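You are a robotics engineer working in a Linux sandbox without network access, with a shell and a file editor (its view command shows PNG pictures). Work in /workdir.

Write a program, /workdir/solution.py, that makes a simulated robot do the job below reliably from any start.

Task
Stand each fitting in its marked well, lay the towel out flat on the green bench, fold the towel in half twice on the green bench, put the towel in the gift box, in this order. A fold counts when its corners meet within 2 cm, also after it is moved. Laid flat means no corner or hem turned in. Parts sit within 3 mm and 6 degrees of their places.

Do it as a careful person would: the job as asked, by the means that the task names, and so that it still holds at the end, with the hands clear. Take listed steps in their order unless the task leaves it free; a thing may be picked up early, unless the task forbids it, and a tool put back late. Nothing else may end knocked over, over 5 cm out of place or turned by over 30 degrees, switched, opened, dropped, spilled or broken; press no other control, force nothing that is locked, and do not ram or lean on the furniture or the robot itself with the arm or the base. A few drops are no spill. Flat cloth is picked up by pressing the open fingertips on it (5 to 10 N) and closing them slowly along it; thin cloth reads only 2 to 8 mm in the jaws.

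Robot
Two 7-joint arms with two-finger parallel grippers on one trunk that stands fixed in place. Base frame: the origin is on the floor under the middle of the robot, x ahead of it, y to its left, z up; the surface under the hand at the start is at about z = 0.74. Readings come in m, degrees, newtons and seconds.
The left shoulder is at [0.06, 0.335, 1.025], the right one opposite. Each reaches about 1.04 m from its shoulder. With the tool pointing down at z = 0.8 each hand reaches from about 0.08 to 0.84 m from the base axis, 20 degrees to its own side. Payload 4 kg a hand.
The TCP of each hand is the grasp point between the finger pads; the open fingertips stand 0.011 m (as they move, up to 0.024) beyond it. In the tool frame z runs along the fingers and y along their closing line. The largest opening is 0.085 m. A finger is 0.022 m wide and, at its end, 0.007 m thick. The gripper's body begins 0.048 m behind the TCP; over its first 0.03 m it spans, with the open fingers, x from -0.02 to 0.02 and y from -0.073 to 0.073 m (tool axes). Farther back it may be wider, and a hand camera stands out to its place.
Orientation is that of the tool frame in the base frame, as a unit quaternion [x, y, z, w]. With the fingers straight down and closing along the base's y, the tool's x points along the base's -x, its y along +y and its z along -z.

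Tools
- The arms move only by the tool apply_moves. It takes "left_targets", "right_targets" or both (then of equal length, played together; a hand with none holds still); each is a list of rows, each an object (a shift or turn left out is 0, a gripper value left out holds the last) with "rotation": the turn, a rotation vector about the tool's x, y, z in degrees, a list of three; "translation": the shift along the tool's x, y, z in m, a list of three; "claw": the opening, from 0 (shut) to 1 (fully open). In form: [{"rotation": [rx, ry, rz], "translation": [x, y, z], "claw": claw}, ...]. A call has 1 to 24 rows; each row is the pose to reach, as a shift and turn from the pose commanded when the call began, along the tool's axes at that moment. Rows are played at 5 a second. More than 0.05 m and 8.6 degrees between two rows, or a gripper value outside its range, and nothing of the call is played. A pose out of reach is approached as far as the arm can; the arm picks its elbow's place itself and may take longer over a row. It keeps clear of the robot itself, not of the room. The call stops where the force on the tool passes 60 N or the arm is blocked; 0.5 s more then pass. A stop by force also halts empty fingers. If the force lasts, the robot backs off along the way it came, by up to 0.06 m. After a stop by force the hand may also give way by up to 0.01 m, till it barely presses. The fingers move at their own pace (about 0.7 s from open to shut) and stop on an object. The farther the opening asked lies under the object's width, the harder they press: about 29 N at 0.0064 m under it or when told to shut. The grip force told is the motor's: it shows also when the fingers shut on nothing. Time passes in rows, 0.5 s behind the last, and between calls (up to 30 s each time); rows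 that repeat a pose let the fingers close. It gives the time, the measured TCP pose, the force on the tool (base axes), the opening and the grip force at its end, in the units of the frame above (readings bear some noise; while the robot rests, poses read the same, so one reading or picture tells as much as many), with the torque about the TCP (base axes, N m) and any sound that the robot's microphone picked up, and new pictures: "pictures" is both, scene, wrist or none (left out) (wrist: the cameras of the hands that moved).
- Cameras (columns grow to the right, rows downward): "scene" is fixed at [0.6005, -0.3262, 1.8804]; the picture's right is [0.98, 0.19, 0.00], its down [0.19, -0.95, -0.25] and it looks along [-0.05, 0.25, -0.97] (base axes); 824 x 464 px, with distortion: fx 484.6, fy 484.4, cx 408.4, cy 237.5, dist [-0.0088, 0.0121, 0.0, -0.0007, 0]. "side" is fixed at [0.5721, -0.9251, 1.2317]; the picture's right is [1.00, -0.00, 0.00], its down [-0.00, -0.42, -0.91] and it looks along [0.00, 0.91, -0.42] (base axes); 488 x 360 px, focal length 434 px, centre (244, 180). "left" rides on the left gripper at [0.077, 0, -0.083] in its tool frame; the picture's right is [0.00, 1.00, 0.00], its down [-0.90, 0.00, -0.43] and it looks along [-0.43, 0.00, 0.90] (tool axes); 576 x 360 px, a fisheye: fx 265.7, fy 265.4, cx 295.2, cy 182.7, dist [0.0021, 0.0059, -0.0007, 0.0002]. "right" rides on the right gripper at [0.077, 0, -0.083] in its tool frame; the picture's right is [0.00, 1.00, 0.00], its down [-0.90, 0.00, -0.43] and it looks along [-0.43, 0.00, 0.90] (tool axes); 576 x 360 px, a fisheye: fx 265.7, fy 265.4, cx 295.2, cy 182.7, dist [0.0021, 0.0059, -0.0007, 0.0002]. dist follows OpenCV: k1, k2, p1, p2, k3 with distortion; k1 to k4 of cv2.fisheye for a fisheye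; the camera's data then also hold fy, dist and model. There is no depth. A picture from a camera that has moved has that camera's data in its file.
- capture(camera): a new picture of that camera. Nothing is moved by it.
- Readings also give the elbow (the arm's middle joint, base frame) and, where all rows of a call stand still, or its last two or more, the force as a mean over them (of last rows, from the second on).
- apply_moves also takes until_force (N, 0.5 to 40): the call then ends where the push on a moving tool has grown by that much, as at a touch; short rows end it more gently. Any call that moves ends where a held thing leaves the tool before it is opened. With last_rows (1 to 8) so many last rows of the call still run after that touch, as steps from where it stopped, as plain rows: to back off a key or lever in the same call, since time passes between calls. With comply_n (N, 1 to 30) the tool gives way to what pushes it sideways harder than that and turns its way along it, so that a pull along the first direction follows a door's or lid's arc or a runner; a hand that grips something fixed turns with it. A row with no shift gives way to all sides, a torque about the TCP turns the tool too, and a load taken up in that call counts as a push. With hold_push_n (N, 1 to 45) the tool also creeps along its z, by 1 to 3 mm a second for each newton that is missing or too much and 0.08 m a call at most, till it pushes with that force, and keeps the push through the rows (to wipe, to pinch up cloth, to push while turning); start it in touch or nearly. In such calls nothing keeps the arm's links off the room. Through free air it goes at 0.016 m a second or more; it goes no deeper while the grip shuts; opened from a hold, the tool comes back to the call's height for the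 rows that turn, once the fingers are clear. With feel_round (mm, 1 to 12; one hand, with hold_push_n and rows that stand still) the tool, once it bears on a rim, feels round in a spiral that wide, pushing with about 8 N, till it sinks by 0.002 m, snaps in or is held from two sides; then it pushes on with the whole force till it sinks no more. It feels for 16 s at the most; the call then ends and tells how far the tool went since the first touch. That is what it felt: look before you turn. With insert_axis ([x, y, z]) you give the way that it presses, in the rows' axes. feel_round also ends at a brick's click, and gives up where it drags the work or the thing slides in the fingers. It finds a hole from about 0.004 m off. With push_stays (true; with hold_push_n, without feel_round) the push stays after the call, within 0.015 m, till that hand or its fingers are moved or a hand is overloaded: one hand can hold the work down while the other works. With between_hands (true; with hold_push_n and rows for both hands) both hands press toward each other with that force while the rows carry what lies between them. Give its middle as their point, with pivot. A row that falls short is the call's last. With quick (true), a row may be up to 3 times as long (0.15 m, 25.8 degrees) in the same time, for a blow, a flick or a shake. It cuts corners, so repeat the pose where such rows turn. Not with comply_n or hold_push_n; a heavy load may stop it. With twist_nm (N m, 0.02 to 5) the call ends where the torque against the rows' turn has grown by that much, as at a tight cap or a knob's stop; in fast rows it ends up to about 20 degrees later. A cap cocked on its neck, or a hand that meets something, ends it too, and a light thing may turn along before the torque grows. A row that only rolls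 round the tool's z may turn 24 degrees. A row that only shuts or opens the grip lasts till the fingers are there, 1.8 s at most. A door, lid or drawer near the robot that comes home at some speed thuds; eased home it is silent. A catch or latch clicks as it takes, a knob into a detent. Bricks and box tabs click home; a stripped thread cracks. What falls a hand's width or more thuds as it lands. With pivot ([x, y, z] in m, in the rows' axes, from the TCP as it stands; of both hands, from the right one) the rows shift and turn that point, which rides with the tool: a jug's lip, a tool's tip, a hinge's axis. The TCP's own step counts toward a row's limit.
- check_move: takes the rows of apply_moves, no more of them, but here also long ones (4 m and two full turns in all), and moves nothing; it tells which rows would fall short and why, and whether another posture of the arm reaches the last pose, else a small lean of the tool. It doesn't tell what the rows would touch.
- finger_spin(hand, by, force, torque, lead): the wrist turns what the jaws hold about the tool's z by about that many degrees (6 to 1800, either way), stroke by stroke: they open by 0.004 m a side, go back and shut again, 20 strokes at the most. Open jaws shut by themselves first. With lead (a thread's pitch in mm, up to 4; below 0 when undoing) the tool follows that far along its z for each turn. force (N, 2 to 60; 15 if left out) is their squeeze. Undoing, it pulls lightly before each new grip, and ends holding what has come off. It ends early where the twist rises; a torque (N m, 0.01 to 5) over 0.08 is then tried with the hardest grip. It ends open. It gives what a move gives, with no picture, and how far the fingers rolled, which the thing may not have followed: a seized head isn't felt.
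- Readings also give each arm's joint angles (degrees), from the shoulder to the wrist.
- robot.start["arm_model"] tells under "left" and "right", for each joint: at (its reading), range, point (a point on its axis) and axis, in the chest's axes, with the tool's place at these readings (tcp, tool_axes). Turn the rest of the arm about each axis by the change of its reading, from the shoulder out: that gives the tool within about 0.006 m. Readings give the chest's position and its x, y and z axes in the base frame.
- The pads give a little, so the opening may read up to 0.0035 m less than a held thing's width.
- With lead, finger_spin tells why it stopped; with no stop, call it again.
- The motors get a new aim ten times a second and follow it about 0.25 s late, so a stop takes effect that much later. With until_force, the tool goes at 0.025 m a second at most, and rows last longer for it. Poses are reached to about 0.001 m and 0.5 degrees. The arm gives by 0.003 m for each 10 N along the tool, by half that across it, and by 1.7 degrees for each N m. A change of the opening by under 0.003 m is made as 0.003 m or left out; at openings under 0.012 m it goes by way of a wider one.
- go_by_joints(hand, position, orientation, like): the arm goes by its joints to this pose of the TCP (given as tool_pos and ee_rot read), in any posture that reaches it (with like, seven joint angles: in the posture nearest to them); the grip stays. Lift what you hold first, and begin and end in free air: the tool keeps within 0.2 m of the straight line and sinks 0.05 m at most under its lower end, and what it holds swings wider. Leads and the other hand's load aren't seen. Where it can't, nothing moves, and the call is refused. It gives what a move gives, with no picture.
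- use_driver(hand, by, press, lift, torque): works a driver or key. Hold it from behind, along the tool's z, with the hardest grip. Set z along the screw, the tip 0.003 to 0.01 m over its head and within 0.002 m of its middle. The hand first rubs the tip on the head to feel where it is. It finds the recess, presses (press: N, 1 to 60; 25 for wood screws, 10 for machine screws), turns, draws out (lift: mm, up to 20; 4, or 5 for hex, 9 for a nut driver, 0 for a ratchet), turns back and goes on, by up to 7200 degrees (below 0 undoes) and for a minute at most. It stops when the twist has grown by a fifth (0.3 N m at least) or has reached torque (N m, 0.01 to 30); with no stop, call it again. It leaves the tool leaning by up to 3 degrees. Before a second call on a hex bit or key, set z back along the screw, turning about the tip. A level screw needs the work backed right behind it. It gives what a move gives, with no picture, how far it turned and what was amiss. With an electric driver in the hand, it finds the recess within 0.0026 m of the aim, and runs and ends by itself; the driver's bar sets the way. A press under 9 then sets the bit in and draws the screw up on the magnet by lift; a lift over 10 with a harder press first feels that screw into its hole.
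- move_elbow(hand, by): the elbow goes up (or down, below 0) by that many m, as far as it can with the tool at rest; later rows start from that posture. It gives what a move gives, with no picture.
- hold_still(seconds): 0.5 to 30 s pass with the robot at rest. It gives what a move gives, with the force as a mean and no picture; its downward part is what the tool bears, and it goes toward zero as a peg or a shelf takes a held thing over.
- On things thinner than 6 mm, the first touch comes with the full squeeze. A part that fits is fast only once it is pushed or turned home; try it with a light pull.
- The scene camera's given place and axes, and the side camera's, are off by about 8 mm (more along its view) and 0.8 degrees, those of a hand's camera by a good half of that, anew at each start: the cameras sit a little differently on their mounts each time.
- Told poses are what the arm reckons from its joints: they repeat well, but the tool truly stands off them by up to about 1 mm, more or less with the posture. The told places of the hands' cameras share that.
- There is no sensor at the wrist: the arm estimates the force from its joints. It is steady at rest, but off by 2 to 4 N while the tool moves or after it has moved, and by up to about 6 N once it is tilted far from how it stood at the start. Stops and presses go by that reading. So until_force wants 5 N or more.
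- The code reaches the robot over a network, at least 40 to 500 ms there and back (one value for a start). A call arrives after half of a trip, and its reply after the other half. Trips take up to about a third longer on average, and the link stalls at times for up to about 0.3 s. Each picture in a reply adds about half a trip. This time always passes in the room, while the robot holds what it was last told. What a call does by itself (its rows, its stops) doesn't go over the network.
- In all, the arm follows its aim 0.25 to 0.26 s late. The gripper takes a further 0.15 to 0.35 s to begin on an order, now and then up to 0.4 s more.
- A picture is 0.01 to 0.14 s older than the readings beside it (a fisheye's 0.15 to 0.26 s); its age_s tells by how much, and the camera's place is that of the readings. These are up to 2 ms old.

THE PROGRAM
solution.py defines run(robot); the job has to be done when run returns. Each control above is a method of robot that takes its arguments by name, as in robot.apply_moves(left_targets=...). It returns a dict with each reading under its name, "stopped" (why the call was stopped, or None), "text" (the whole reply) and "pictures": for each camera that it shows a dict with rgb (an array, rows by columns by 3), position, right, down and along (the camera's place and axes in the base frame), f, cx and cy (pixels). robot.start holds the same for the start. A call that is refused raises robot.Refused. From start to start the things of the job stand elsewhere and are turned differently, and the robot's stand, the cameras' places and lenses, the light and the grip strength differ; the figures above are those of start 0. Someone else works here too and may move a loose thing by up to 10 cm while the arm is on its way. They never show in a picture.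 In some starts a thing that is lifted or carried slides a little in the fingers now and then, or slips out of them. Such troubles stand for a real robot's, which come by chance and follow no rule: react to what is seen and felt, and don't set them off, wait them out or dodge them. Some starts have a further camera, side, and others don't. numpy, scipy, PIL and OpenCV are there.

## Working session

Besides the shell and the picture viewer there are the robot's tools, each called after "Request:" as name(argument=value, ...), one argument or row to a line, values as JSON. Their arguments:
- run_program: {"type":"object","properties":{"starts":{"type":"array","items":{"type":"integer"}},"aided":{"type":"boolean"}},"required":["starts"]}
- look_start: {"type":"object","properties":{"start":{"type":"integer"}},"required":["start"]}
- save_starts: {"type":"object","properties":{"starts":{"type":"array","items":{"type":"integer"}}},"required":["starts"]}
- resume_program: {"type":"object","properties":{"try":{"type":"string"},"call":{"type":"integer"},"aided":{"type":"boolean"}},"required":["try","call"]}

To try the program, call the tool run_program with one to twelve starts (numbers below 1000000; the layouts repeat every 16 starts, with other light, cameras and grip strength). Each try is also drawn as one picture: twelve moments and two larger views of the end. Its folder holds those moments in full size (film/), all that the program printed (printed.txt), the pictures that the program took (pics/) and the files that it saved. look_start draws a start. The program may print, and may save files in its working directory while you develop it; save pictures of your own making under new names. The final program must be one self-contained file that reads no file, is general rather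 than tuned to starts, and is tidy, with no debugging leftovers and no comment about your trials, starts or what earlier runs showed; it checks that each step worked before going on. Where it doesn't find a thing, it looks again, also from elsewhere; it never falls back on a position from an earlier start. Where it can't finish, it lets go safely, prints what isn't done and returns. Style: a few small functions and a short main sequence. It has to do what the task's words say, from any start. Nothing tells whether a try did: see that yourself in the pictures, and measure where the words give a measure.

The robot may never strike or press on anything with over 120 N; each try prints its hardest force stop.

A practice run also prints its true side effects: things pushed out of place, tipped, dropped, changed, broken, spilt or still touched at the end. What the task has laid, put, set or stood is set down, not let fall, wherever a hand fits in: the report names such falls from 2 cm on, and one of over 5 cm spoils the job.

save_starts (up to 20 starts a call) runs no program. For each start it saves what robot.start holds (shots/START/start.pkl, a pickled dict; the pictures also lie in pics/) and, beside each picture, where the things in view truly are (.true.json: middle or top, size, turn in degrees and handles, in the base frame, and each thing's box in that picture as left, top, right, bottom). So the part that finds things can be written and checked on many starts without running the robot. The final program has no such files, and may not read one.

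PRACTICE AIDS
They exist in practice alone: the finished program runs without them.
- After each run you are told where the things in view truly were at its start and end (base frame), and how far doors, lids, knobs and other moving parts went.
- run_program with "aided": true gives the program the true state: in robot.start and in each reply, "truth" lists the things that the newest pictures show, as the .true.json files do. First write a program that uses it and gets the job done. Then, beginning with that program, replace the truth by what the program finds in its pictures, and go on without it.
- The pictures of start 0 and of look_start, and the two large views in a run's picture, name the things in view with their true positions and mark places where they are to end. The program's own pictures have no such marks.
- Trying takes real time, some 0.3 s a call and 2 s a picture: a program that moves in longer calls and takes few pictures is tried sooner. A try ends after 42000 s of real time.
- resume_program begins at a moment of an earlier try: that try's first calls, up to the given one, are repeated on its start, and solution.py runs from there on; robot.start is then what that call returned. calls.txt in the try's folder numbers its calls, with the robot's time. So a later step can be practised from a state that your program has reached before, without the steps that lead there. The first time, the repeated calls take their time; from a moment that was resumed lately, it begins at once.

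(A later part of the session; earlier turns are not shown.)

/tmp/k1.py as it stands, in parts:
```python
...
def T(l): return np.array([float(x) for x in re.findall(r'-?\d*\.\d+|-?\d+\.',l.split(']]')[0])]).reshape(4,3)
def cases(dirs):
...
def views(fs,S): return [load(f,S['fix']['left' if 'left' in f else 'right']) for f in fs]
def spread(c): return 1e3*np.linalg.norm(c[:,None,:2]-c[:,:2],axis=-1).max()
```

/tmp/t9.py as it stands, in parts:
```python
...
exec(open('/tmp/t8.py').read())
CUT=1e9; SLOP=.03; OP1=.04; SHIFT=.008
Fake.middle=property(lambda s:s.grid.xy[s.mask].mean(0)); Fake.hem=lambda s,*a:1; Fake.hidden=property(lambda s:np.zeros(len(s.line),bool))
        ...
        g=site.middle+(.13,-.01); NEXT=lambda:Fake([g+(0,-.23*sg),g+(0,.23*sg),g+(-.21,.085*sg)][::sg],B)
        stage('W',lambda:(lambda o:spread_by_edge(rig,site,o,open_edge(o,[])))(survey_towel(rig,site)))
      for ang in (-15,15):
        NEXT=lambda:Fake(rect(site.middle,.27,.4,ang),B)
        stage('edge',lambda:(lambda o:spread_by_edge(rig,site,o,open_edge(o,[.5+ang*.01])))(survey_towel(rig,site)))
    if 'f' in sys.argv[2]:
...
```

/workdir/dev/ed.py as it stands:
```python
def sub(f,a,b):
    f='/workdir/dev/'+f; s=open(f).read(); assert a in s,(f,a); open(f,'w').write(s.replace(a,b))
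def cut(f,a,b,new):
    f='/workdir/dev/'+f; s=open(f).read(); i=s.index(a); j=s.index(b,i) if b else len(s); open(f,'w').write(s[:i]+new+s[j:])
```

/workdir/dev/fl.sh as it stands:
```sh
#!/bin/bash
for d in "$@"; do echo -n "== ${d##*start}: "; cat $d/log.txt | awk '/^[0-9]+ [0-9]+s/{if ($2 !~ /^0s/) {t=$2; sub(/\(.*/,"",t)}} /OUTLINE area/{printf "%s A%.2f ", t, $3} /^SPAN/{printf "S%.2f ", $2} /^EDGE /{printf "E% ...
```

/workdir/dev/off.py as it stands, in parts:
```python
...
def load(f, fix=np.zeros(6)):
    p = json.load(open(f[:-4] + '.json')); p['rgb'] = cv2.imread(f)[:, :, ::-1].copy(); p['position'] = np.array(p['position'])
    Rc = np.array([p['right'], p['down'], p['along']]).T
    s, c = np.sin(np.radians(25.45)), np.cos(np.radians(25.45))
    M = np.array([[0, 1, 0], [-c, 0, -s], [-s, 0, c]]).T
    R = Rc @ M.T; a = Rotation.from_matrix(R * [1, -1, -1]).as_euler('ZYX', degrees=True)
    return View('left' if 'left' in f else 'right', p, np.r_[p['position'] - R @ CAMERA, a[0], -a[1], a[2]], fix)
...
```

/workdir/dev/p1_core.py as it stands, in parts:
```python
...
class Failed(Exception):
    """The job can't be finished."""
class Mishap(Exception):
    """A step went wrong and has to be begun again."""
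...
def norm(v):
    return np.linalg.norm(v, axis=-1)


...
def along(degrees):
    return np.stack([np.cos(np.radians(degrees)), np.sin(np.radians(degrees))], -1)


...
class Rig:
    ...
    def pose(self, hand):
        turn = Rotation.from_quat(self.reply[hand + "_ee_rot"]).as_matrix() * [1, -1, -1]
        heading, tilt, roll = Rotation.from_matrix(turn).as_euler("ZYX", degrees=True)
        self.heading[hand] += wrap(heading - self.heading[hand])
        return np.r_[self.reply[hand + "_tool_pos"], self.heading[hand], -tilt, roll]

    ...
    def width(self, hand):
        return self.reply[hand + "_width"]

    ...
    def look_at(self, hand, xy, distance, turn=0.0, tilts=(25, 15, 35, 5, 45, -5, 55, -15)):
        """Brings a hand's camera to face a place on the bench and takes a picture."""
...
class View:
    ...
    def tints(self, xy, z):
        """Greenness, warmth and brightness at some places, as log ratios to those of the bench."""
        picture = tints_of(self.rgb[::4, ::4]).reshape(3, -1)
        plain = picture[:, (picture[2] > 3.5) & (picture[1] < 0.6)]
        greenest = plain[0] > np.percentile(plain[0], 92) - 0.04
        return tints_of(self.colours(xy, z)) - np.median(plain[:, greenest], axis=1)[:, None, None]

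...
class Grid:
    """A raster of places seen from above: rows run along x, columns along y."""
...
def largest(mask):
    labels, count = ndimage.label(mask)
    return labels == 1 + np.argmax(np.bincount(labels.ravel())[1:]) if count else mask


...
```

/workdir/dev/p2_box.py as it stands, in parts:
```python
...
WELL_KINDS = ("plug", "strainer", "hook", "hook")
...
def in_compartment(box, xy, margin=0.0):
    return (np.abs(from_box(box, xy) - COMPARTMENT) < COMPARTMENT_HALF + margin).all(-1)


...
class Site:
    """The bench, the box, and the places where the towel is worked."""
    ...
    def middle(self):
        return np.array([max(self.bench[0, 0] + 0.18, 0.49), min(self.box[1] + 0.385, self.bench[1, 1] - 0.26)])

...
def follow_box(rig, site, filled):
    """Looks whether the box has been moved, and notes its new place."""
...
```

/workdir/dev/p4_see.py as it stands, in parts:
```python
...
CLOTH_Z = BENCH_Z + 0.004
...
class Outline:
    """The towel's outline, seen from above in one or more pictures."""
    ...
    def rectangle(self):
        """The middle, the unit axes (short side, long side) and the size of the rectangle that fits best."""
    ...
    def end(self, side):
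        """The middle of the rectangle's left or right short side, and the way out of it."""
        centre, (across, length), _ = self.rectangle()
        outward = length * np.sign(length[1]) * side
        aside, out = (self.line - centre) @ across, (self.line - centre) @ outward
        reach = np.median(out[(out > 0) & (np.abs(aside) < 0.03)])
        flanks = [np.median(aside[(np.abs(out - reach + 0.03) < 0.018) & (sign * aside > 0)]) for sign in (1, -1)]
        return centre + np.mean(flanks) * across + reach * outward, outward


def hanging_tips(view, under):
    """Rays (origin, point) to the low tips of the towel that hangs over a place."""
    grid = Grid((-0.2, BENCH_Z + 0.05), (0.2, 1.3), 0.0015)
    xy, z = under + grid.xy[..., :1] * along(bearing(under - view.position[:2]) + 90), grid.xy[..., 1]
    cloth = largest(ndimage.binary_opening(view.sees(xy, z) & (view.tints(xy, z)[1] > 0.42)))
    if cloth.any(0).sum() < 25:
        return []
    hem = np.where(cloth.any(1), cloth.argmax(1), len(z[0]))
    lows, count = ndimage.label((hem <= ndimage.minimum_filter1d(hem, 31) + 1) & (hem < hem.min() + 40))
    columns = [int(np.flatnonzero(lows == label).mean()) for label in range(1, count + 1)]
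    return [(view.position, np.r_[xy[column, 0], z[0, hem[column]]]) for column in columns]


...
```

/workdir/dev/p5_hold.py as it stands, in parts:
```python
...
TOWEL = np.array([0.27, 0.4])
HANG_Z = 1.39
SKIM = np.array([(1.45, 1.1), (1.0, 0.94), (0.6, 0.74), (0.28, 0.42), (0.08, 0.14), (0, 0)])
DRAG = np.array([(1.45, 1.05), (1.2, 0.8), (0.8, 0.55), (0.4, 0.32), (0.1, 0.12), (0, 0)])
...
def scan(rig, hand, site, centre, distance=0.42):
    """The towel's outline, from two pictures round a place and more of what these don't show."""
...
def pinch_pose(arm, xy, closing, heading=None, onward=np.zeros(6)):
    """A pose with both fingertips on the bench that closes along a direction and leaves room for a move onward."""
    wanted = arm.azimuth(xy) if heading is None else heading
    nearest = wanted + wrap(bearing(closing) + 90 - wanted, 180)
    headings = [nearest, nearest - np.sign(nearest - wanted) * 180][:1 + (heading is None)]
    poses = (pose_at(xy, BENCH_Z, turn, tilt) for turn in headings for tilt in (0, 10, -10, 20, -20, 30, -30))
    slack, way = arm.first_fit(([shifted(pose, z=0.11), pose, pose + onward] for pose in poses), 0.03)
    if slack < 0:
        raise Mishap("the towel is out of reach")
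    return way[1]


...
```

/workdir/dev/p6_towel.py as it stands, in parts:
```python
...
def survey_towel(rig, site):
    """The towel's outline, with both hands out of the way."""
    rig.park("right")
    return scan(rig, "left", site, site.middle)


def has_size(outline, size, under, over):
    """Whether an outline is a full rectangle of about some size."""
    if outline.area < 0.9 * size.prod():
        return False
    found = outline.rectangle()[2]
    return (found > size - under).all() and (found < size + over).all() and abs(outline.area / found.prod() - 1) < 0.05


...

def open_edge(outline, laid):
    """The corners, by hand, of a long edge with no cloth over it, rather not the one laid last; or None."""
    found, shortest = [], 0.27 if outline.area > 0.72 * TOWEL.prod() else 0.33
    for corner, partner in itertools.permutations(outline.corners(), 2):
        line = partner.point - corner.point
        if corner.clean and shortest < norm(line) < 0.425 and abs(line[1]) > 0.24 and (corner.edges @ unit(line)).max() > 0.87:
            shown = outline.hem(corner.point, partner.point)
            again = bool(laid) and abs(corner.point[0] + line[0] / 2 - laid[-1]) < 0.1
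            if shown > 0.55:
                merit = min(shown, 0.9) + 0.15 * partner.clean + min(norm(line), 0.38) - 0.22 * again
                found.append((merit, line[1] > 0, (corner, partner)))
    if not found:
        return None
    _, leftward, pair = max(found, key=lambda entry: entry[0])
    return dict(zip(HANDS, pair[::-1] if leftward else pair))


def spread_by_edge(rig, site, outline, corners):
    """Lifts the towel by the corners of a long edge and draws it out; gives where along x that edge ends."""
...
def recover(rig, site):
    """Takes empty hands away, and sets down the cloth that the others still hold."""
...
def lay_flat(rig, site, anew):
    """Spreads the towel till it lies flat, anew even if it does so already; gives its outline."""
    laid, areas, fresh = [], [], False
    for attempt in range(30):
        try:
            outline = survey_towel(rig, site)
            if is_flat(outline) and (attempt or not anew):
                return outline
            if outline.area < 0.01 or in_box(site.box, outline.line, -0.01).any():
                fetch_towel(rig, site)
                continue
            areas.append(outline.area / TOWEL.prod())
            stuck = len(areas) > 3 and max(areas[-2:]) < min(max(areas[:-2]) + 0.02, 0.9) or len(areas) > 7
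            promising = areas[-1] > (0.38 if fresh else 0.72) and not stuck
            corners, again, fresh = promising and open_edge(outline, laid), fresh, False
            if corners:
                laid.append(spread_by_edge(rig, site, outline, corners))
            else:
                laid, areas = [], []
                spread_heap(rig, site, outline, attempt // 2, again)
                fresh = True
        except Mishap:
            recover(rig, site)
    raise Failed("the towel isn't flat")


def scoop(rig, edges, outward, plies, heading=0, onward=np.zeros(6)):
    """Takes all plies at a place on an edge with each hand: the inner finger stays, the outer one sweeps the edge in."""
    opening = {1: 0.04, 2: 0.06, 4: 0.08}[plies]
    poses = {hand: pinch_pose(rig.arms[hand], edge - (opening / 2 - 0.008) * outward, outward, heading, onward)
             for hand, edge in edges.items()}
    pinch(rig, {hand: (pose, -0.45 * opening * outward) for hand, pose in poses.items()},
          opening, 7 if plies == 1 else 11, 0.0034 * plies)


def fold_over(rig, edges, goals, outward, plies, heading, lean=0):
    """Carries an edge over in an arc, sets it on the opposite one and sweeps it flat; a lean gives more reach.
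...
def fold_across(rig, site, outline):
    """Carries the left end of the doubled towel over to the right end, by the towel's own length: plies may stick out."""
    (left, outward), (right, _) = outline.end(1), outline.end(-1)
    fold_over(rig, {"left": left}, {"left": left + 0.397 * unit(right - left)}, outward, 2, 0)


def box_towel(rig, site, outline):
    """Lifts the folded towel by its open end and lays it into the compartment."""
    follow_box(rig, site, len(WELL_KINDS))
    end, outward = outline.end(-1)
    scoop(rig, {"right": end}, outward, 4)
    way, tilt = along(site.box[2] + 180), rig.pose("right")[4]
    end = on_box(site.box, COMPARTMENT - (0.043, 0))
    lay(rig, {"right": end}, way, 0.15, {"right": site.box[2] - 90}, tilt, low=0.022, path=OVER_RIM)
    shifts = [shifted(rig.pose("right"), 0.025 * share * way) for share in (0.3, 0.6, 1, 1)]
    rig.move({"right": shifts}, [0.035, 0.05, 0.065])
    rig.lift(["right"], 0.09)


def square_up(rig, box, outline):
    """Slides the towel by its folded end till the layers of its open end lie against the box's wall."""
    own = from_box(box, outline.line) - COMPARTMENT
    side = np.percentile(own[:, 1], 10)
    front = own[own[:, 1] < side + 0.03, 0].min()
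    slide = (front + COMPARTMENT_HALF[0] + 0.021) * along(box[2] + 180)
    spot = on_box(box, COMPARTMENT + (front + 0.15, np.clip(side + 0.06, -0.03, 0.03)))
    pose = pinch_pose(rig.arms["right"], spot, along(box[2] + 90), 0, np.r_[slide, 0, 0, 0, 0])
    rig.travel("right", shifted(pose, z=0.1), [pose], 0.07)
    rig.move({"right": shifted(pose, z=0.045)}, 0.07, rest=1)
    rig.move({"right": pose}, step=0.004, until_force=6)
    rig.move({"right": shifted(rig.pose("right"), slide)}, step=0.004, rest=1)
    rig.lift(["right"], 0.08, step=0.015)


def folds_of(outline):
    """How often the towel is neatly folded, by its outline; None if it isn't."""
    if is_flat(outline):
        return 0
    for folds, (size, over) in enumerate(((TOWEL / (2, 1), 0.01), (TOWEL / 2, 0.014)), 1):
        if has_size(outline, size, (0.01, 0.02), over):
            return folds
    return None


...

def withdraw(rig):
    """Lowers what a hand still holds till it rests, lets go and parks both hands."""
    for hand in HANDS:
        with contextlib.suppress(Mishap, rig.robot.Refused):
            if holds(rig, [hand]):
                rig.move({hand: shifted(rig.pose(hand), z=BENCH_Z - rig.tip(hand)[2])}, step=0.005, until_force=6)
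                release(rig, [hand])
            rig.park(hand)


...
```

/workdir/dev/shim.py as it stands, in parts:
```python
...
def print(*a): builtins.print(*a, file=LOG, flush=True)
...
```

```bash
cd /workdir; cat > /tmp/m2.py <<'E'
exec(open('/tmp/k1.py').read())
for d,st,S in cases(sys.argv[1:]):
    row=[d[-11:]]
    for stage in ('fold2','end'):
        c,fs=st[stage]
        if not fs: continue
        o=Outline(views(fs,S),S['bench']); cen,ax,size=o.rectangle()
        centre, (across, length), _ = o.rectangle(); outward=length*np.sign(length[1])*-1
        aside, out = (o.line - centre) @ across, (o.line - centre) @ outward
        reach = np.median(out[(out > 0) & (np.abs(aside) < 0.03)])
        fl=[np.median(aside[(np.abs(out - reach + 0.03) < 0.018) & (sign * aside > 0)]) for sign in (1, -1)]
        row.append('%s true %2.0f size %3.0f %3.0f fill %.3f area %.3f'%(stage,spread(c),*size*1e3,o.area/size.prod(),o.area/.108)+(' endw %.0f'%(1e3*(fl[0]-fl[1])) if stage=='fold2' else ''))
    print(*row)
E
python3 /tmp/m2.py runs/021_start* runs/022_start* runs/028_start*; bash dev/fl.sh runs/022_start68
```

```text
021_start52 fold2 true 18 size 142 204 fill 1.006 area 0.271 endw 138 end true 24 size 146 196 fill 1.015 area 0.269
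021_start53 fold2 true 21 size 137 200 fill 1.035 area 0.263 endw 136 end true 19 size 145 201 fill 1.016 area 0.274
021_start55 fold2 true 16 size 143 196 fill 1.013 area 0.262 endw 135 end true 22 size 146 192 fill 1.018 area 0.263
021_start57 fold2 true 16 size 142 203 fill 1.015 area 0.271 endw 139 end true 20 size 143 198 fill 1.028 area 0.269
021_start60 fold2 true 22 size 139 193 fill 1.027 area 0.255 endw 136 end true 29 size 151 189 fill 0.993 area 0.262
021_start61 fold2 true 23 size 141 201 fill 1.016 area 0.268 endw 138 end true 17 size 146 199 fill 1.020 area 0.275
021_start62 fold2 true 12 size 140 195 fill 1.020 area 0.258 endw 136 end true  9 size 146 180 fill 1.004 area 0.245
022_start63 fold2 true 20 size 143 200 fill 1.016 area 0.268 endw 143 end true 22 size 145 199 fill 1.018 area 0.272
022_start64 fold2 true 14 size 139 204 fill 1.019 area 0.268 endw 139 end true 13 size 145 199 fill 1.014 area 0.271
022_start65 fold2 true 26 size 143 197 fill 1.014 area 0.265 endw 145 end true 26 size 151 199 fill 1.013 area 0.283
022_start66 fold2 true 11 size 140 202 fill 1.017 area 0.266 endw 140 end true 12 size 144 199 fill 1.017 area 0.270
022_start67 fold2 true 22 size 145 195 fill 1.021 area 0.267 endw 140 end true 18 size 143 198 fill 1.012 area 0.266
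022_start68 fold2 true 28 size 142 199 fill 1.016 area 0.265 endw 139 end true 17 size 150 196 fill 1.011 area 0.275
022_start68 fold2 true 14 size 141 205 fill 1.013 area 0.270 endw 138 end true 19 size 147 198 fill 1.007 area 0.272
022_start69 fold2 true 17 size 140 200 fill 1.016 area 0.263 endw 137 end true 14 size 141 198 fill 1.005 area 0.260
022_start70 fold2 true 13 size 141 203 fill 1.006 area 0.267 endw 137 end true 15 size 143 201 fill 1.004 area 0.268
022_start71 fold2 true 25 size 141 197 fill 1.019 area 0.263 endw 138 end true 15 size 144 194 fill 1.013 area 0.262
022_start72 fold2 true 26 size 145 198 fill 1.014 area 0.269 endw 140 end true 17 size 144 201 fill 1.018 area 0.273
022_start73 fold2 true 29 size 148 197 fill 1.011 area 0.274 endw 145 end true 24 size 149 196 fill 1.011 area 0.273
028_start75 fold2 true 16 size 142 202 fill 1.004 area 0.268 endw 137 end true 15 size 150 196 fill 1.006 area 0.274
028_start76 fold2 true 18 size 139 201 fill 1.022 area 0.265 endw 138 end true  9 size 142 198 fill 1.018 area 0.264
028_start79 fold2 true 13 size 143 201 fill 1.013 area 0.270 endw 138 end true 14 size 151 187 fill 1.002 area 0.262
028_start81 fold2 true 13 size 142 188 fill 1.012 area 0.251 endw 138 end true  3 size 149 186 fill 0.997 area 0.256
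028_start83 fold2 true 25 size 145 194 fill 1.022 area 0.266 endw 144 end true 26 size 146 198 fill 1.020 area 0.273
028_start85 fold2 true 38 size 142 201 fill 1.003 area 0.266 endw 138 end true 27 size 142 196 fill 1.004 area 0.259
== 68: <fit 95> 188s A0.20 tip S0.17 S0.30 S0.39 368s A0.55 EF(0.39) tip c 434s A0.94 EF(0.39) c c 495s A0.99 <flat 251> 539s A0.50 <fold1 269> 568s A0.27 <fold2 284> 612s A0.28 632s A0.28 RESULT False 643s A0.27 651s A0.27 690s A0.21 tip S0.19 S0.33 S0.32 S0.30 893s A0.38 EF(0.37) c c 958s A0.99 <flat 488> 1002s A0.51 <fold1 507> 1033s A0.27 <fold2 522> 1076s A0.28 1096s A0.27 RESULT True 1102s
numpy/_core/fromnumeric.py:3860: RuntimeWarning: Mean of empty slice.
  return _methods._mean(a, axis=axis, dtype=dtype,
numpy/_core/_methods.py:144: RuntimeWarning: invalid value encountered in scalar divide
  ret = ret.dtype.type(ret / rcount)
```

```bash
cd /workdir; cp -r dev/ /tmp/dev_028_backup; cat > /tmp/ed29.py <<'E'
exec(open('/workdir/dev/ed.py').read())
sub('p5_hold.py', "for pose in poses), 0.03)\n", "for pose in poses),\n                               0.03 if heading is None else 0.012)\n")
sub('p6_towel.py', "COMPARTMENT_HALF[0] + 0.021", "COMPARTMENT_HALF[0] + 0.017")
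# outline: width of an end, layers at a corner
sub('p4_see.py', '''        """The middle of the rectangle's left or right short side, and the way out of it."""''', '''        """The middle of the rectangle's left or right short side, the way out of it, and its width."""''')
sub('p4_see.py', "reach * outward, outward\n", "reach * outward, outward, flanks[0] - flanks[1]\n")
sub('p4_see.py', '''def hanging_tips(''', '''def layer_gap(view, corner, inward, z):
    """How far the top layer's corner, found by the shading along its hems, lies from the tips that stick out below."""
    own = Grid((-0.03, -0.03), (0.1, 0.1), 0.001)
    _, warmth, light = view.tints(corner + own.xy @ inward, z)
    cloth = largest(warmth > 0.7)
    near = (own.xy < 0.05).all(-1) & ndimage.binary_dilation(cloth, iterations=3)
    if not near.any():
        return np.inf
    nearest = ndimage.distance_transform_edt(~ndimage.binary_erosion(cloth, iterations=3), return_indices=True)[1]
    light, hems = light[tuple(nearest)] + 0.03 * cloth, 0
    for turn in (np.asarray, np.transpose):
        steps = np.tanh(ndimage.gaussian_filter(turn(light), (1.2, 2), order=(1, 0)) / 0.012)
        hems += turn(np.max([np.mean([np.roll(steps, (-round(slope * k), -k), (0, 1)) for k in range(3, 40)], 0)
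                             for slope in np.linspace(-0.24, 0.24, 9)], 0))
    tips = [own.xy[near][hems[near].argmax()], *own.xy[cloth][(own.xy[cloth] @ along(np.array([22, 68])).T).argmin(0)]]
    return max(norm(a - b) for a, b in itertools.combinations(tips, 2))


def hanging_tips(''')
sub('p6_towel.py', "(left, outward), (right, _) = outline.end(1), outline.end(-1)", "(left, outward, _), right = outline.end(1), outline.end(-1)[0]")
sub('p6_towel.py', "end, outward = outline.end(-1)", "end, outward, _ = outline.end(-1)")
# last laid edge
sub('p6_towel.py', '''def open_edge(outline, laid):
    """The corners, by hand, of a long edge with no cloth over it, rather not the one laid last; or None."""''', '''def open_edge(outline, shunned):
    """The corners, by hand, of a long edge with no cloth over it, rather not of one at some x; or None."""''')
sub('p6_towel.py', "again = bool(laid) and abs(corner.point[0] + line[0] / 2 - laid[-1]) < 0.1", "again = abs(corner.point[0] + line[0] / 2 - shunned) < 0.1")
sub('p6_towel.py', '''    """Spreads the towel till it lies flat, anew even if it does so already; gives its outline."""
    laid, areas, fresh = [], [], False''', '''    """Spreads the towel till it lies flat, anew by its far edge even if it does so already; gives its outline."""
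    shunned, areas, fresh = site.middle[0] - 0.15, [], False''')
sub('p6_towel.py', "open_edge(outline, laid), fresh", "open_edge(outline, shunned), fresh")
sub('p6_towel.py', "laid.append(spread_by_edge(rig, site, outline, corners))", "shunned = spread_by_edge(rig, site, outline, corners)")
sub('p6_towel.py', "laid, areas = [], []", "shunned, areas = np.inf, []")
sub('p6_towel.py', '''          opening, 7 if plies == 1 else 11, 0.0034 * plies)
''', '''          opening, 7 if plies == 1 else 11, 0.0034 * plies)
    if min(map(rig.width, edges)) < 0.0038:
        raise Mishap("the hem isn't held as a loop")
''')
cut('p6_towel.py', 'def folds_of(', 'def withdraw(', '''def corner_gap(rig, outline, side, folds):
    """How far apart the layers' corners lie at the folded towel's far left or far right corner."""
    centre, axes, size = outline.rectangle()
    inward = axes * np.sign(axes @ (-1, -side))[:, None]
    corner = centre - size / 2 @ inward
    return layer_gap(rig.look_at("left", corner + 0.015 * inward.sum(0), 0.28), corner, inward, CLOTH_Z + 0.005 * folds)


def is_folded(rig, outline, folds):
    """Whether the towel has the size that so many folds give it, and its corners meet."""
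    if folds == 1:
        return has_size(outline, TOWEL / (2, 1), (0.01, 0.02), 0.01) \\
            and all(corner_gap(rig, outline, side, 1) < CORNER_GAP for side in (1, -1))
    return has_size(outline, TOWEL / 2, (0.01, 0.02), 0.014) and outline.end(-1)[2] < TOWEL[0] / 2 + 0.0075 \\
        and corner_gap(rig, outline, -1, 2) < CORNER_GAP


def settle_in_box(rig, site):
    """Squares the towel up in the box; tells whether it lies there folded."""
    for squared in (False, True):
        follow_box(rig, site, len(WELL_KINDS))
        outline = scan(rig, "right", site, site.box[:2], 0.33)
        if outline.area < 0.01 or not in_compartment(site.box, outline.line, 0.015).all():
            return False
        if squared:
            return has_size(outline, TOWEL / 2, (0.01, 0.025), (0.022, 0.012))
        square_up(rig, site.box, outline)


def fold_and_box(rig, site, outline):
    """Folds the flat towel twice and puts it in the box; tells whether all of that worked."""
    folds = 0
    for _ in range(6):
        try:
            (fold_lengthwise, fold_across, box_towel)[folds](rig, site, outline)
            if folds == 2:
                return settle_in_box(rig, site)
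            folds += 1
        except Mishap:
            recover(rig, site)
        outline = survey_towel(rig, site)
        if not folds or not is_folded(rig, outline, folds):
            return False
    return False


def pack_towel(rig, site):
    """Flattens, folds and boxes the towel, from the start again if a fold comes out askew."""
    for attempt in range(8):
        with contextlib.suppress(Mishap):
            if fold_and_box(rig, site, lay_flat(rig, site, attempt > 0)):
                return
    raise Failed("the towel isn't folded twice and in the box")


''')
sub('p5_hold.py', "HANG_Z = 1.39\n", "CORNER_GAP = 0.018\nHANG_Z = 1.39\n")
E
python3 /tmp/ed29.py; cat /tmp/t8.py; python3 - <<'E'
import re,glob
for d in sorted(glob.glob('/workdir/runs/02[128]_start*')):
    L=open(d+'/log.txt').read().splitlines(); o=[]; st=None; last=None
    for l in L:
        if l.startswith('STATE'): st=l.split()[1]
        if 'pinch<scoop' in l: last=l
        elif last and re.match(r'\d+ ',l) and 'scoop' not in l: o.append((st,re.findall(r'w(\S+)',last))); last=None
    print(d[-11:],o)
E
```

```text
exec(open('/workdir/dev/mock.py').read())
def print(*a): pass
def show(*a): pass
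class Fake(Outline):
    def __init__(s,pts,bench):
        s.grid=Grid(bench[0]-.02,bench[1],.0015); m=np.zeros(s.grid.xy.shape[:2],np.uint8)
        cv2.fillPoly(m,[np.round((np.array(pts)-s.grid.low)/s.grid.cell).astype(np.int32)[:,::-1]],1); s.mask=m>0; s.area=s.mask.sum()*s.grid.cell**2; s.bare=np.ones_like(s.mask); s.line=s.trace()
def rect(c,a,b,ang=0): return c+np.array([[-a,-b],[a,-b],[a,b],[-a,b]])/2@along(np.array([ang,ang+90]))
import traceback
_scan=scan
def scan(rig,hand,site,centre,distance=.42):
    for sh in (0,-.3*distance): rig.look_at(hand,centre+(sh,0),distance)
    return NEXT()
def stage(name,f):
    m.worst=(9,''); t=m.t
    try: f()
    except Mishap as e: builtins.print('  MISHAP',name,e,[f.name for f in traceback.extract_tb(e.__traceback__)][2:]); recover(rig,site)
    builtins.print('  ',name,'t %.0f'%(m.t-t),'%.3f %s'%m.worst)
if __name__=='__main__':
  for cx,cy in BENCHES:
    m,rig,site=mockrig(cx,cy); builtins.print(cx,cy); B=m.bench
    for L in (.17,.27,.36,.46):
        hanging_tips=lambda v,u: [(v.position,rig.tip('left')+(.01,-.02,-L-.02))]
        def NEXT():
            g=rig.tip('right')[:2]; return Fake([g,g+(0,.45),g+.37*along(124)],B)
        stage('heap%.2f'%L,lambda:(survey_towel(rig,site),spread_heap(rig,site,Fake(rect(site.middle+(.05,0),.15,.15,20),B),0)))
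    for ang in (-15,15):
        NEXT=lambda:Fake(rect(site.middle,.27,.4,ang)+np.array([[0,1],[0,0],[0,0],[0,-1]])*ang*.0007,B)
        stage('edge',lambda:spread_by_edge(rig,site,*long_edge(survey_towel(rig,site))))
    NEXT=lambda:Fake(rect(site.middle,.27,.4,5),B)
    stage('fold1',lambda:fold_lengthwise(rig,site,survey_towel(rig,site)))
    NEXT=lambda:Fake(rect(site.middle+(.06,-.11),.4,.135,3),B)
    stage('fold2',lambda:fold_across(rig,site,survey_towel(rig,site)))
    NEXT=lambda:Fake(rect(site.middle-(.02,.11),.2,.135,5),B)
    stage('box',lambda:(lambda o:(box_towel(rig,site,o),rig.park('left'),scan(rig,'right',site,site.box[:2],.33),rig.park('right')))(survey_towel(rig,site)))
021_start51 []
021_start52 [('flat', ['40.1']), ('flat', ['4.3', '5.5']), ('fold1', ['8.4']), ('fold2', ['13.7'])]
021_start53 [('flat', ['40.9']), ('flat', ['5.9', '3.6']), ('fold1', ['10.4']), ('fold2', ['12.3'])]
021_start54 []
021_start55 [('flat', ['40.4']), ('flat', ['6.0', '5.6']), ('fold1', ['8.0']), ('fold2', ['12.8'])]
021_start56 []
021_start57 [('flat', ['40.4']), ('flat', ['4.8', '4.8']), ('fold1', ['7.2']), ('fold2', ['14.4'])]
021_start58 []
021_start59 []
021_start60 [('flat', ['40.0']), ('flat', ['5.6', '6.0']), ('fold1', ['6.8']), ('fold2', ['12.4'])]
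021_start61 [('flat', ['40.5']), ('flat', ['4.9', '4.9']), ('fold1', ['7.6']), ('fold2', ['15.9'])]
021_start62 [('flat', ['40.3']), ('flat', ['5.6', '4.3']), ('fold1', ['7.2']), ('fold2', ['12.8'])]
022_start51 []
022_start63 [('flat', ['40.3']), ('flat', ['4.5', '4.5']), ('fold1', ['8.0']), ('fold2', ['13.6'])]
022_start64 [('flat', ['40.0']), ('flat', ['6.7', '6.1']), ('fold1', ['8.4']), ('fold2', ['13.3'])]
022_start65 [('flat', ['40.0']), ('flat', ['3.9', '3.7']), ('fold1', ['8.0']), ('fold2', ['12.4'])]
022_start66 [('flat', ['40.0']), ('flat', ['4.3', '4.3']), ('fold1', ['8.0']), ('fold2', ['14.0'])]
022_start67 [('flat', ['39.7']), ('flat', ['5.3', '4.3']), ('fold1', ['8.4']), ('fold2', ['12.4'])]
022_start68 [('flat', ['40.0']), ('flat', ['2.8', '4.4']), ('fold1', ['8.4']), ('fold2', ['13.6']), ('flat', ['40.8']), ('flat', ['6.8', '6.8']), ('fold1', ['8.4']), ('fold2', ['13.6'])]
022_start69 [('flat', ['40.3']), ('flat', ['4.4', '6.7']), ('fold1', ['8.4']), ('fold2', ['14.5'])]
022_start70 [('flat', ['40.3']), ('flat', ['4.4', '4.4']), ('fold1', ['8.3']), ('fold2', ['14.0'])]
022_start71 [('flat', ['39.1']), ('flat', ['4.4', '4.8']), ('fold1', ['8.2']), ('fold2', ['14.3'])]
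022_start72 [('flat', ['40.5']), ('flat', ['4.4', '4.4']), ('fold1', ['7.6']), ('fold2', ['14.4'])]
022_start73 [('flat', ['40.4']), ('flat', ['4.4', '4.4']), ('fold1', ['12.0']), ('fold2', ['13.6'])]
028_start74 []
028_start75 [('flat', ['40.4']), ('flat', ['3.2', '2.9']), ('fold1', ['8.8']), ('fold2', ['14.0'])]
028_start76 [('flat', ['40.0']), ('flat', ['4.4', '4.4']), ('fold1', ['8.8']), ('fold2', ['13.6'])]
028_start77 [('flat', ['40.0']), ('flat', ['40.5']), ('flat', ['40.7']), ('flat', ['40.0']), ('flat', ['39.6']), ('flat', ['39.6'])]
028_start78 []
028_start79 [('flat', ['40.0']), ('flat', ['4.0', '3.6']), ('fold1', ['6.8']), ('fold2', ['13.7'])]
028_start80 []
028_start81 [('flat', ['40.8']), ('flat', ['6.4', '6.1']), ('fold1', ['13.1']), ('fold2', ['14.4'])]
028_start82 [('flat', ['40.0']), ('flat', ['40.5']), ('flat', ['39.6']), ('flat', ['40.5']), ('flat', ['40.0']), ('flat', ['40.0'])]
028_start83 [('flat', ['40.3']), ('flat', ['5.5', '4.1']), ('fold1', ['7.7']), ('fold2', ['13.7'])]
028_start84 []
028_start85 [('flat', ['40.0']), ('flat', ['4.0', '5.0']), ('fold1', ['7.2']), ('fold2', ['11.9'])]
```

```bash
cd /workdir; cat > /tmp/ed29b.py <<'E'
exec(open('/workdir/dev/ed.py').read())
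sub('p6_towel.py', '''            recover(rig, site)
        outline = survey_towel(rig, site)
        if not folds or not is_folded(rig, outline, folds):
''', '''            recover(rig, site)
            if not folds:
                return False
        outline = survey_towel(rig, site)
        if not is_folded(rig, outline, folds):
''')
E
python3 /tmp/ed29b.py
python3 - <<'E'
s=open('/tmp/t9.py').read()
s=s.replace("open_edge(o,[])","open_edge(o,np.inf)").replace("open_edge(o,[.5+ang*.01])","open_edge(o,.5+ang*.01)")
s=s.replace("        stage('fold2',","        stage('gap1',lambda:builtins.print('     ',is_folded(rig,survey_towel(rig,site),1),rig.pose('left').round(2)))\n        stage('fold2',")
s=s.replace("        stage('box',","        stage('gap2',lambda:builtins.print('     ',is_folded(rig,survey_towel(rig,site),2),rig.pose('left').round(2)))\n        stage('box',")
s=s.replace("CUT=1e9;","layer_gap=lambda *a:0; CUT=1e9;")
open('/tmp/t9.py','w').write(s)
E
(python3 /tmp/t9.py 012 f > /tmp/o1.txt 2>&1 &  python3 /tmp/t9.py 34 f > /tmp/o2.txt 2>&1; wait); cat /tmp/o1.txt /tmp/o2.txt | cut -c1-170
```

```text
0.485 0.02
   fold1 t 36 0.024 pinch<scoop
      True [  0.55   0.03   0.91 -31.46  24.99  -0.04]
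   gap1 t 13 0.041 travel<look_at
   fold2 t 30 0.017 pinch<scoop
      True [  0.55   0.04   0.91 -31.41  25.     0.  ]
   gap2 t 6 0.050 travel<look_at
   box t 52 0.029 travel<look_at
   fold1 t 31 0.032 pinch<scoop
      True [  0.57   0.03   0.91 -30.35  24.99  -0.03]
   gap1 t 13 0.040 travel<look_at
   fold2 t 30 0.017 pinch<scoop
      True [  0.57   0.04   0.91 -30.27  25.     0.  ]
   gap2 t 6 0.052 travel<look_at
   box t 47 0.028 travel<look_at
   fold1 t 31 0.037 pinch<scoop
      True [  0.59   0.03   0.91 -29.69  25.    -0.02]
   gap1 t 16 0.040 travel<look_at
   fold2 t 28 0.017 pinch<scoop
      True [  0.59   0.04   0.91 -29.61  25.     0.  ]
   gap2 t 6 0.051 travel<look_at
   box t 48 0.027 travel<look_at
  MISHAP fold1 the towel is out of reach ['fold_lengthwise', 'fold_over', 'scoop', 'pinch_pose']
   fold1 t 8 0.052 travel<park
      True [  0.61   0.03   0.91 -28.8   25.01  -0.02]
   gap1 t 8 0.040 travel<look_at
   fold2 t 27 0.017 pinch<scoop
      True [  0.61   0.04   0.91 -28.76  25.     0.  ]
   gap2 t 6 0.052 travel<look_at
   box t 53 0.028 travel<look_at
   fetch t 33 0.034 travel<pinch
0.485 0.12
   fold1 t 37 0.031 travel<pinch
      True [  0.55   0.13   0.91 -23.01  25.01  -0.03]
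   gap1 t 19 0.054 travel<look_at
   fold2 t 28 0.017 pinch<scoop
      True [  0.54   0.13   0.91 -22.91  25.     0.  ]
   gap2 t 6 0.059 travel<look_at
   box t 53 0.051 travel<look_at
   fold1 t 37 0.040 fold_over<fold_lengthwise
      True [  0.57   0.13   0.91 -22.12  25.    -0.02]
   gap1 t 17 0.054 travel<look_at
   fold2 t 28 0.017 pinch<scoop
      True [  0.57   0.13   0.91 -22.    25.     0.  ]
   gap2 t 6 0.060 travel<look_at
   box t 48 0.041 pinch<scoop
   fold1 t 37 0.049 fold_over<fold_lengthwise
      True [  0.59   0.13   0.91 -21.6   25.    -0.02]
   gap1 t 17 0.053 travel<look_at
   fold2 t 28 0.017 pinch<scoop
      True [  0.58   0.13   0.91 -21.47  25.     0.  ]
   gap2 t 6 0.061 travel<look_at
   box t 52 0.030 pinch<scoop
  MISHAP fold1 the towel is out of reach ['fold_lengthwise', 'fold_over', 'scoop', 'pinch_pose']
   fold1 t 8 0.062 lift<recover
      True [  0.61   0.13   0.91 -20.91  25.    -0.01]
   gap1 t 8 0.052 travel<look_at
   fold2 t 31 0.017 pinch<scoop
      True [  0.6    0.13   0.91 -20.8   25.     0.  ]
   gap2 t 6 0.061 travel<look_at
    pinch<scoop 0.008 jump15 ('r', [43, 78, 6, 18, -6, 84, -36])
   box t 48 0.008 pinch<scoop
   fetch t 33 0.050 lift<release
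0.56 0.07
   fold1 t 34 0.029 pinch<scoop
      True [  0.55   0.08   0.91 -27.4   24.99  -0.03]
   gap1 t 17 0.047 travel<look_at
   fold2 t 31 0.017 pinch<scoop
      True [  0.55   0.08   0.91 -27.32  25.     0.  ]
   gap2 t 6 0.024 travel<look_at
   box t 53 0.013 travel<look_at
   fold1 t 34 0.036 pinch<scoop
      True [  0.57   0.08   0.91 -26.37  25.01  -0.03]
   gap1 t 16 0.034 travel<look_at
   fold2 t 28 0.017 pinch<scoop
      True [  0.57   0.08   0.91 -26.28  25.     0.  ]
   gap2 t 6 0.026 travel<look_at
   box t 48 0.015 travel<look_at
   fold1 t 34 0.040 pinch<scoop
      True [  0.59   0.08   0.91 -25.77  25.    -0.02]
   gap1 t 20 0.039 travel<look_at
   fold2 t 28 0.017 pinch<scoop
      True [  0.59   0.08   0.91 -25.68  25.     0.  ]
   gap2 t 6 0.028 travel<look_at
   box t 48 0.016 travel<look_at
   fold1 t 34 0.045 pinch<scoop
      True [  0.61   0.08   0.91 -24.98  25.    -0.02]
   gap1 t 16 0.045 travel<look_at
   fold2 t 28 0.017 pinch<scoop
      True [  0.61   0.08   0.91 -24.91  25.     0.  ]
   gap2 t 6 0.030 travel<look_at
   box t 51 0.019 travel<look_at
   fetch t 33 0.060 travel<look_at
0.635 0.02
   fold1 t 31 0.042 pinch<scoop
      True [  0.57   0.03   0.91 -30.34  25.    -0.03]
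   gap1 t 16 0.040 travel<look_at
   fold2 t 27 0.017 pinch<scoop
      True [  0.57   0.04   0.91 -30.27  25.     0.  ]
   gap2 t 6 0.069 travel<look_at
   box t 42 0.052 travel<park
   fold1 t 31 0.048 pinch<scoop
      True [  0.6    0.03   0.91 -29.24  25.    -0.02]
   gap1 t 19 0.040 travel<look_at
   fold2 t 27 0.017 pinch<scoop
      True [  0.6    0.04   0.91 -29.15  25.     0.  ]
   gap2 t 6 0.070 travel<look_at
   box t 43 0.052 travel<park
   fold1 t 31 0.053 pinch<scoop
      True [  0.61   0.03   0.91 -28.63  25.    -0.02]
   gap1 t 16 0.040 travel<look_at
   fold2 t 27 0.017 pinch<scoop
      True [  0.61   0.04   0.91 -28.53  25.     0.  ]
   gap2 t 6 0.070 travel<look_at
   box t 47 0.052 travel<park
   fold1 t 31 0.055 fold_over<fold_lengthwise
      True [  0.63   0.03   0.91 -27.86  25.    -0.01]
   gap1 t 16 0.040 travel<look_at
   fold2 t 27 0.017 pinch<scoop
      True [  0.63   0.03   0.91 -27.74  24.99  -0.08]
   gap2 t 6 0.070 travel<look_at
   box t 44 0.052 travel<park
   fetch t 37 0.052 travel<park
0.635 0.12
   fold1 t 32 0.033 pinch<scoop
      True [  0.57   0.13   0.91 -22.13  25.    -0.02]
   gap1 t 17 0.054 travel<look_at
   fold2 t 30 0.017 pinch<scoop
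      True [  0.57   0.13   0.91 -22.    25.     0.  ]
   gap2 t 6 0.068 travel<look_at
   box t 48 0.043 pinch<scoop
   fold1 t 39 0.057 fold_over<fold_lengthwise
      True [  0.6    0.13   0.91 -21.25  25.    -0.02]
   gap1 t 17 0.053 travel<look_at
   fold2 t 28 0.017 pinch<scoop
      True [  0.59   0.13   0.91 -21.1   25.     0.  ]
   gap2 t 6 0.068 travel<look_at
   box t 47 0.019 pinch<scoop
   fold1 t 39 0.063 fold_over<fold_lengthwise
      True [  0.61   0.13   0.91 -20.76  25.    -0.01]
   gap1 t 17 0.052 travel<look_at
   fold2 t 28 0.017 pinch<scoop
      True [  0.61   0.13   0.91 -20.62  25.     0.  ]
   gap2 t 6 0.068 travel<look_at
    pinch<scoop -0.001 jump17 ('r', [41, 80, -13, 14, 13, 87, -39])
    lay<box_towel 0.008 jump6 ('r', [33, 44, 19, 59, -14, 69, -106])
   box t 47 -0.001 pinch<scoop
   fold1 t 39 0.051 fold_over<fold_lengthwise
      True [  0.63   0.13   0.91 -20.16  25.    -0.01]
   gap1 t 17 0.052 travel<look_at
   fold2 t 28 0.017 pinch<scoop
      True [  0.63   0.13   0.91 -20.04  25.     0.  ]
   gap2 t 6 0.068 travel<look_at
   box t 45 0.044 pinch<scoop
   fetch t 32 0.060 lift<release
```

```bash
cd /workdir; cat > /tmp/m3.py <<'E'
exec(open('/tmp/k1.py').read())
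for d in sys.argv[1:]:
    if not os.path.exists(d+'/fit.pkl'): continue
    S=pickle.load(open(d+'/fit.pkl','rb')); site=Site(S['bench'],S['box']); e='-'; o=''
    for l in open(d+'/log.txt'):
        if l.startswith('      T'): last=T(l)
        if l.startswith('EDGE'): e=l.split()[1][0]
        if l.startswith('STATE flat'):
            far=last[np.argsort(last[:,0])[2:]]; o+=' %s dx %.3f dy %.3f far %.3f %.3f wall-far %.3f'%(e,*(last[:,:2].mean(0)-site.middle),*far[:,0],S['bench'][1,0]-far[:,0].max())
    print(d[-11:],'bench',S['bench'].round(3).tolist(),'mid',site.middle.round(3),o)
E
python3 /tmp/m3.py runs/021_start* runs/022_start* runs/028_start* | sort -k3,3
```

```text
022_start69 bench [[0.166, -0.456], [0.79, 0.492]] mid [0.49 0.19]  F dx -0.037 dy -0.009 far 0.586 0.591 wall-far 0.199
022_start66 bench [[0.17, -0.456], [0.798, 0.492]] mid [0.49  0.189]  T dx 0.042 dy -0.014 far 0.665 0.672 wall-far 0.126
028_start83 bench [[0.17, -0.404], [0.794, 0.544]] mid [0.49 0.24]  T dx 0.039 dy -0.002 far 0.659 0.667 wall-far 0.127
021_start53 bench [[0.174, -0.456], [0.794, 0.492]] mid [0.49 0.19]  F dx -0.022 dy -0.009 far 0.601 0.606 wall-far 0.188
021_start56 bench [[0.174, -0.456], [0.794, 0.496]] mid [0.49 0.19] 
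022_start67 bench [[0.174, -0.408], [0.794, 0.544]] mid [0.49 0.24]  T dx 0.041 dy -0.012 far 0.661 0.671 wall-far 0.123
022_start72 bench [[0.174, -0.456], [0.794, 0.496]] mid [0.49 0.19]  T dx 0.044 dy -0.014 far 0.668 0.669 wall-far 0.125
028_start82 bench [[0.174, -0.456], [0.794, 0.488]] mid [0.49 0.19]  F dx -0.043 dy 0.004 far 0.579 0.585 wall-far 0.209 F dx -0.043 dy 0.005 far 0.579 0.585 wall-far 0.209 F dx -0.043 dy 0.004 far 0.579 0.585 wall-far 0.209 F dx -0.043 dy 0.004 far 0.579 0.585 wall-far 0.209 F dx -0.043 dy 0.004 far 0.579 0.585 wall-far 0.209 F dx -0.043 dy 0.004 far 0.579 0.585 wall-far 0.209
028_start85 bench [[0.174, -0.456], [0.798, 0.496]] mid [0.49 0.19]  T dx 0.042 dy -0.001 far 0.666 0.671 wall-far 0.127
022_start65 bench [[0.222, -0.452], [0.838, 0.492]] mid [0.49 0.19]  F dx -0.051 dy -0.032 far 0.550 0.597 wall-far 0.241
021_start59 bench [[0.226, -0.404], [0.846, 0.544]] mid [0.49 0.24] 
021_start60 bench [[0.226, -0.456], [0.842, 0.496]] mid [0.49  0.191]  T dx 0.039 dy -0.011 far 0.652 0.673 wall-far 0.169
028_start75 bench [[0.226, -0.404], [0.846, 0.54]] mid [0.49 0.24]  F dx -0.042 dy -0.015 far 0.581 0.589 wall-far 0.257
028_start79 bench [[0.226, -0.404], [0.842, 0.544]] mid [0.49  0.241]  F dx -0.043 dy 0.000 far 0.569 0.598 wall-far 0.244
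028_start81 bench [[0.226, -0.452], [0.838, 0.496]] mid [0.49 0.19]  T dx 0.041 dy -0.001 far 0.662 0.672 wall-far 0.166
022_start63 bench [[0.23, -0.404], [0.842, 0.544]] mid [0.49 0.24]  T dx 0.041 dy -0.012 far 0.659 0.676 wall-far 0.166
028_start76 bench [[0.23, -0.456], [0.846, 0.492]] mid [0.49 0.19]  T dx 0.040 dy 0.003 far 0.663 0.669 wall-far 0.177
021_start61 bench [[0.274, -0.404], [0.894, 0.544]] mid [0.49 0.24]  F dx -0.021 dy -0.014 far 0.599 0.608 wall-far 0.286
022_start68 bench [[0.274, -0.456], [0.894, 0.496]] mid [0.49 0.19]  F dx -0.039 dy -0.013 far 0.587 0.588 wall-far 0.306 F dx -0.026 dy -0.021 far 0.581 0.616 wall-far 0.278
022_start73 bench [[0.274, -0.404], [0.894, 0.544]] mid [0.49  0.241]  T dx 0.041 dy -0.015 far 0.663 0.667 wall-far 0.227
028_start80 bench [[0.274, -0.404], [0.898, 0.544]] mid [0.49  0.239] 
028_start84 bench [[0.274, -0.452], [0.898, 0.496]] mid [0.49  0.191] 
021_start52 bench [[0.278, -0.456], [0.894, 0.492]] mid [0.49 0.19]  F dx -0.024 dy -0.011 far 0.599 0.604 wall-far 0.290
021_start57 bench [[0.278, -0.404], [0.89, 0.54]] mid [0.49  0.241]  F dx -0.023 dy -0.012 far 0.592 0.613 wall-far 0.277
021_start58 bench [[0.278, -0.356], [0.894, 0.596]] mid [0.49 0.29] 
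022_start64 bench [[0.278, -0.404], [0.89, 0.544]] mid [0.49  0.241]  F dx -0.036 dy -0.009 far 0.583 0.594 wall-far 0.296 F dx -0.036 dy -0.009 far 0.583 0.594 wall-far 0.296
028_start74 bench [[0.278, -0.356], [0.894, 0.592]] mid [0.49 0.29] 
028_start77 bench [[0.278, -0.404], [0.89, 0.544]] mid [0.49 0.24]  F dx -0.038 dy 0.002 far 0.583 0.591 wall-far 0.299 F dx -0.038 dy 0.002 far 0.583 0.591 wall-far 0.299 F dx -0.038 dy 0.002 far 0.583 0.591 wall-far 0.299 F dx -0.038 dy 0.002 far 0.583 0.591 wall-far 0.299 F dx -0.038 dy 0.002 far 0.583 0.591 wall-far 0.299 F dx -0.038 dy 0.002 far 0.583 0.591 wall-far 0.299
021_start54 bench [[0.326, -0.456], [0.942, 0.492]] mid [0.506 0.19 ] 
021_start55 bench [[0.326, -0.356], [0.942, 0.596]] mid [0.506 0.29 ]  T dx 0.038 dy -0.011 far 0.678 0.683 wall-far 0.259
021_start62 bench [[0.326, -0.456], [0.942, 0.496]] mid [0.506 0.19 ]  T dx 0.037 dy -0.018 far 0.679 0.681 wall-far 0.261
022_start71 bench [[0.326, -0.352], [0.942, 0.596]] mid [0.506 0.29 ]  T dx 0.040 dy -0.011 far 0.680 0.683 wall-far 0.259
022_start70 bench [[0.33, -0.456], [0.942, 0.488]] mid [0.51 0.19]  F dx -0.038 dy -0.011 far 0.605 0.608 wall-far 0.334
```

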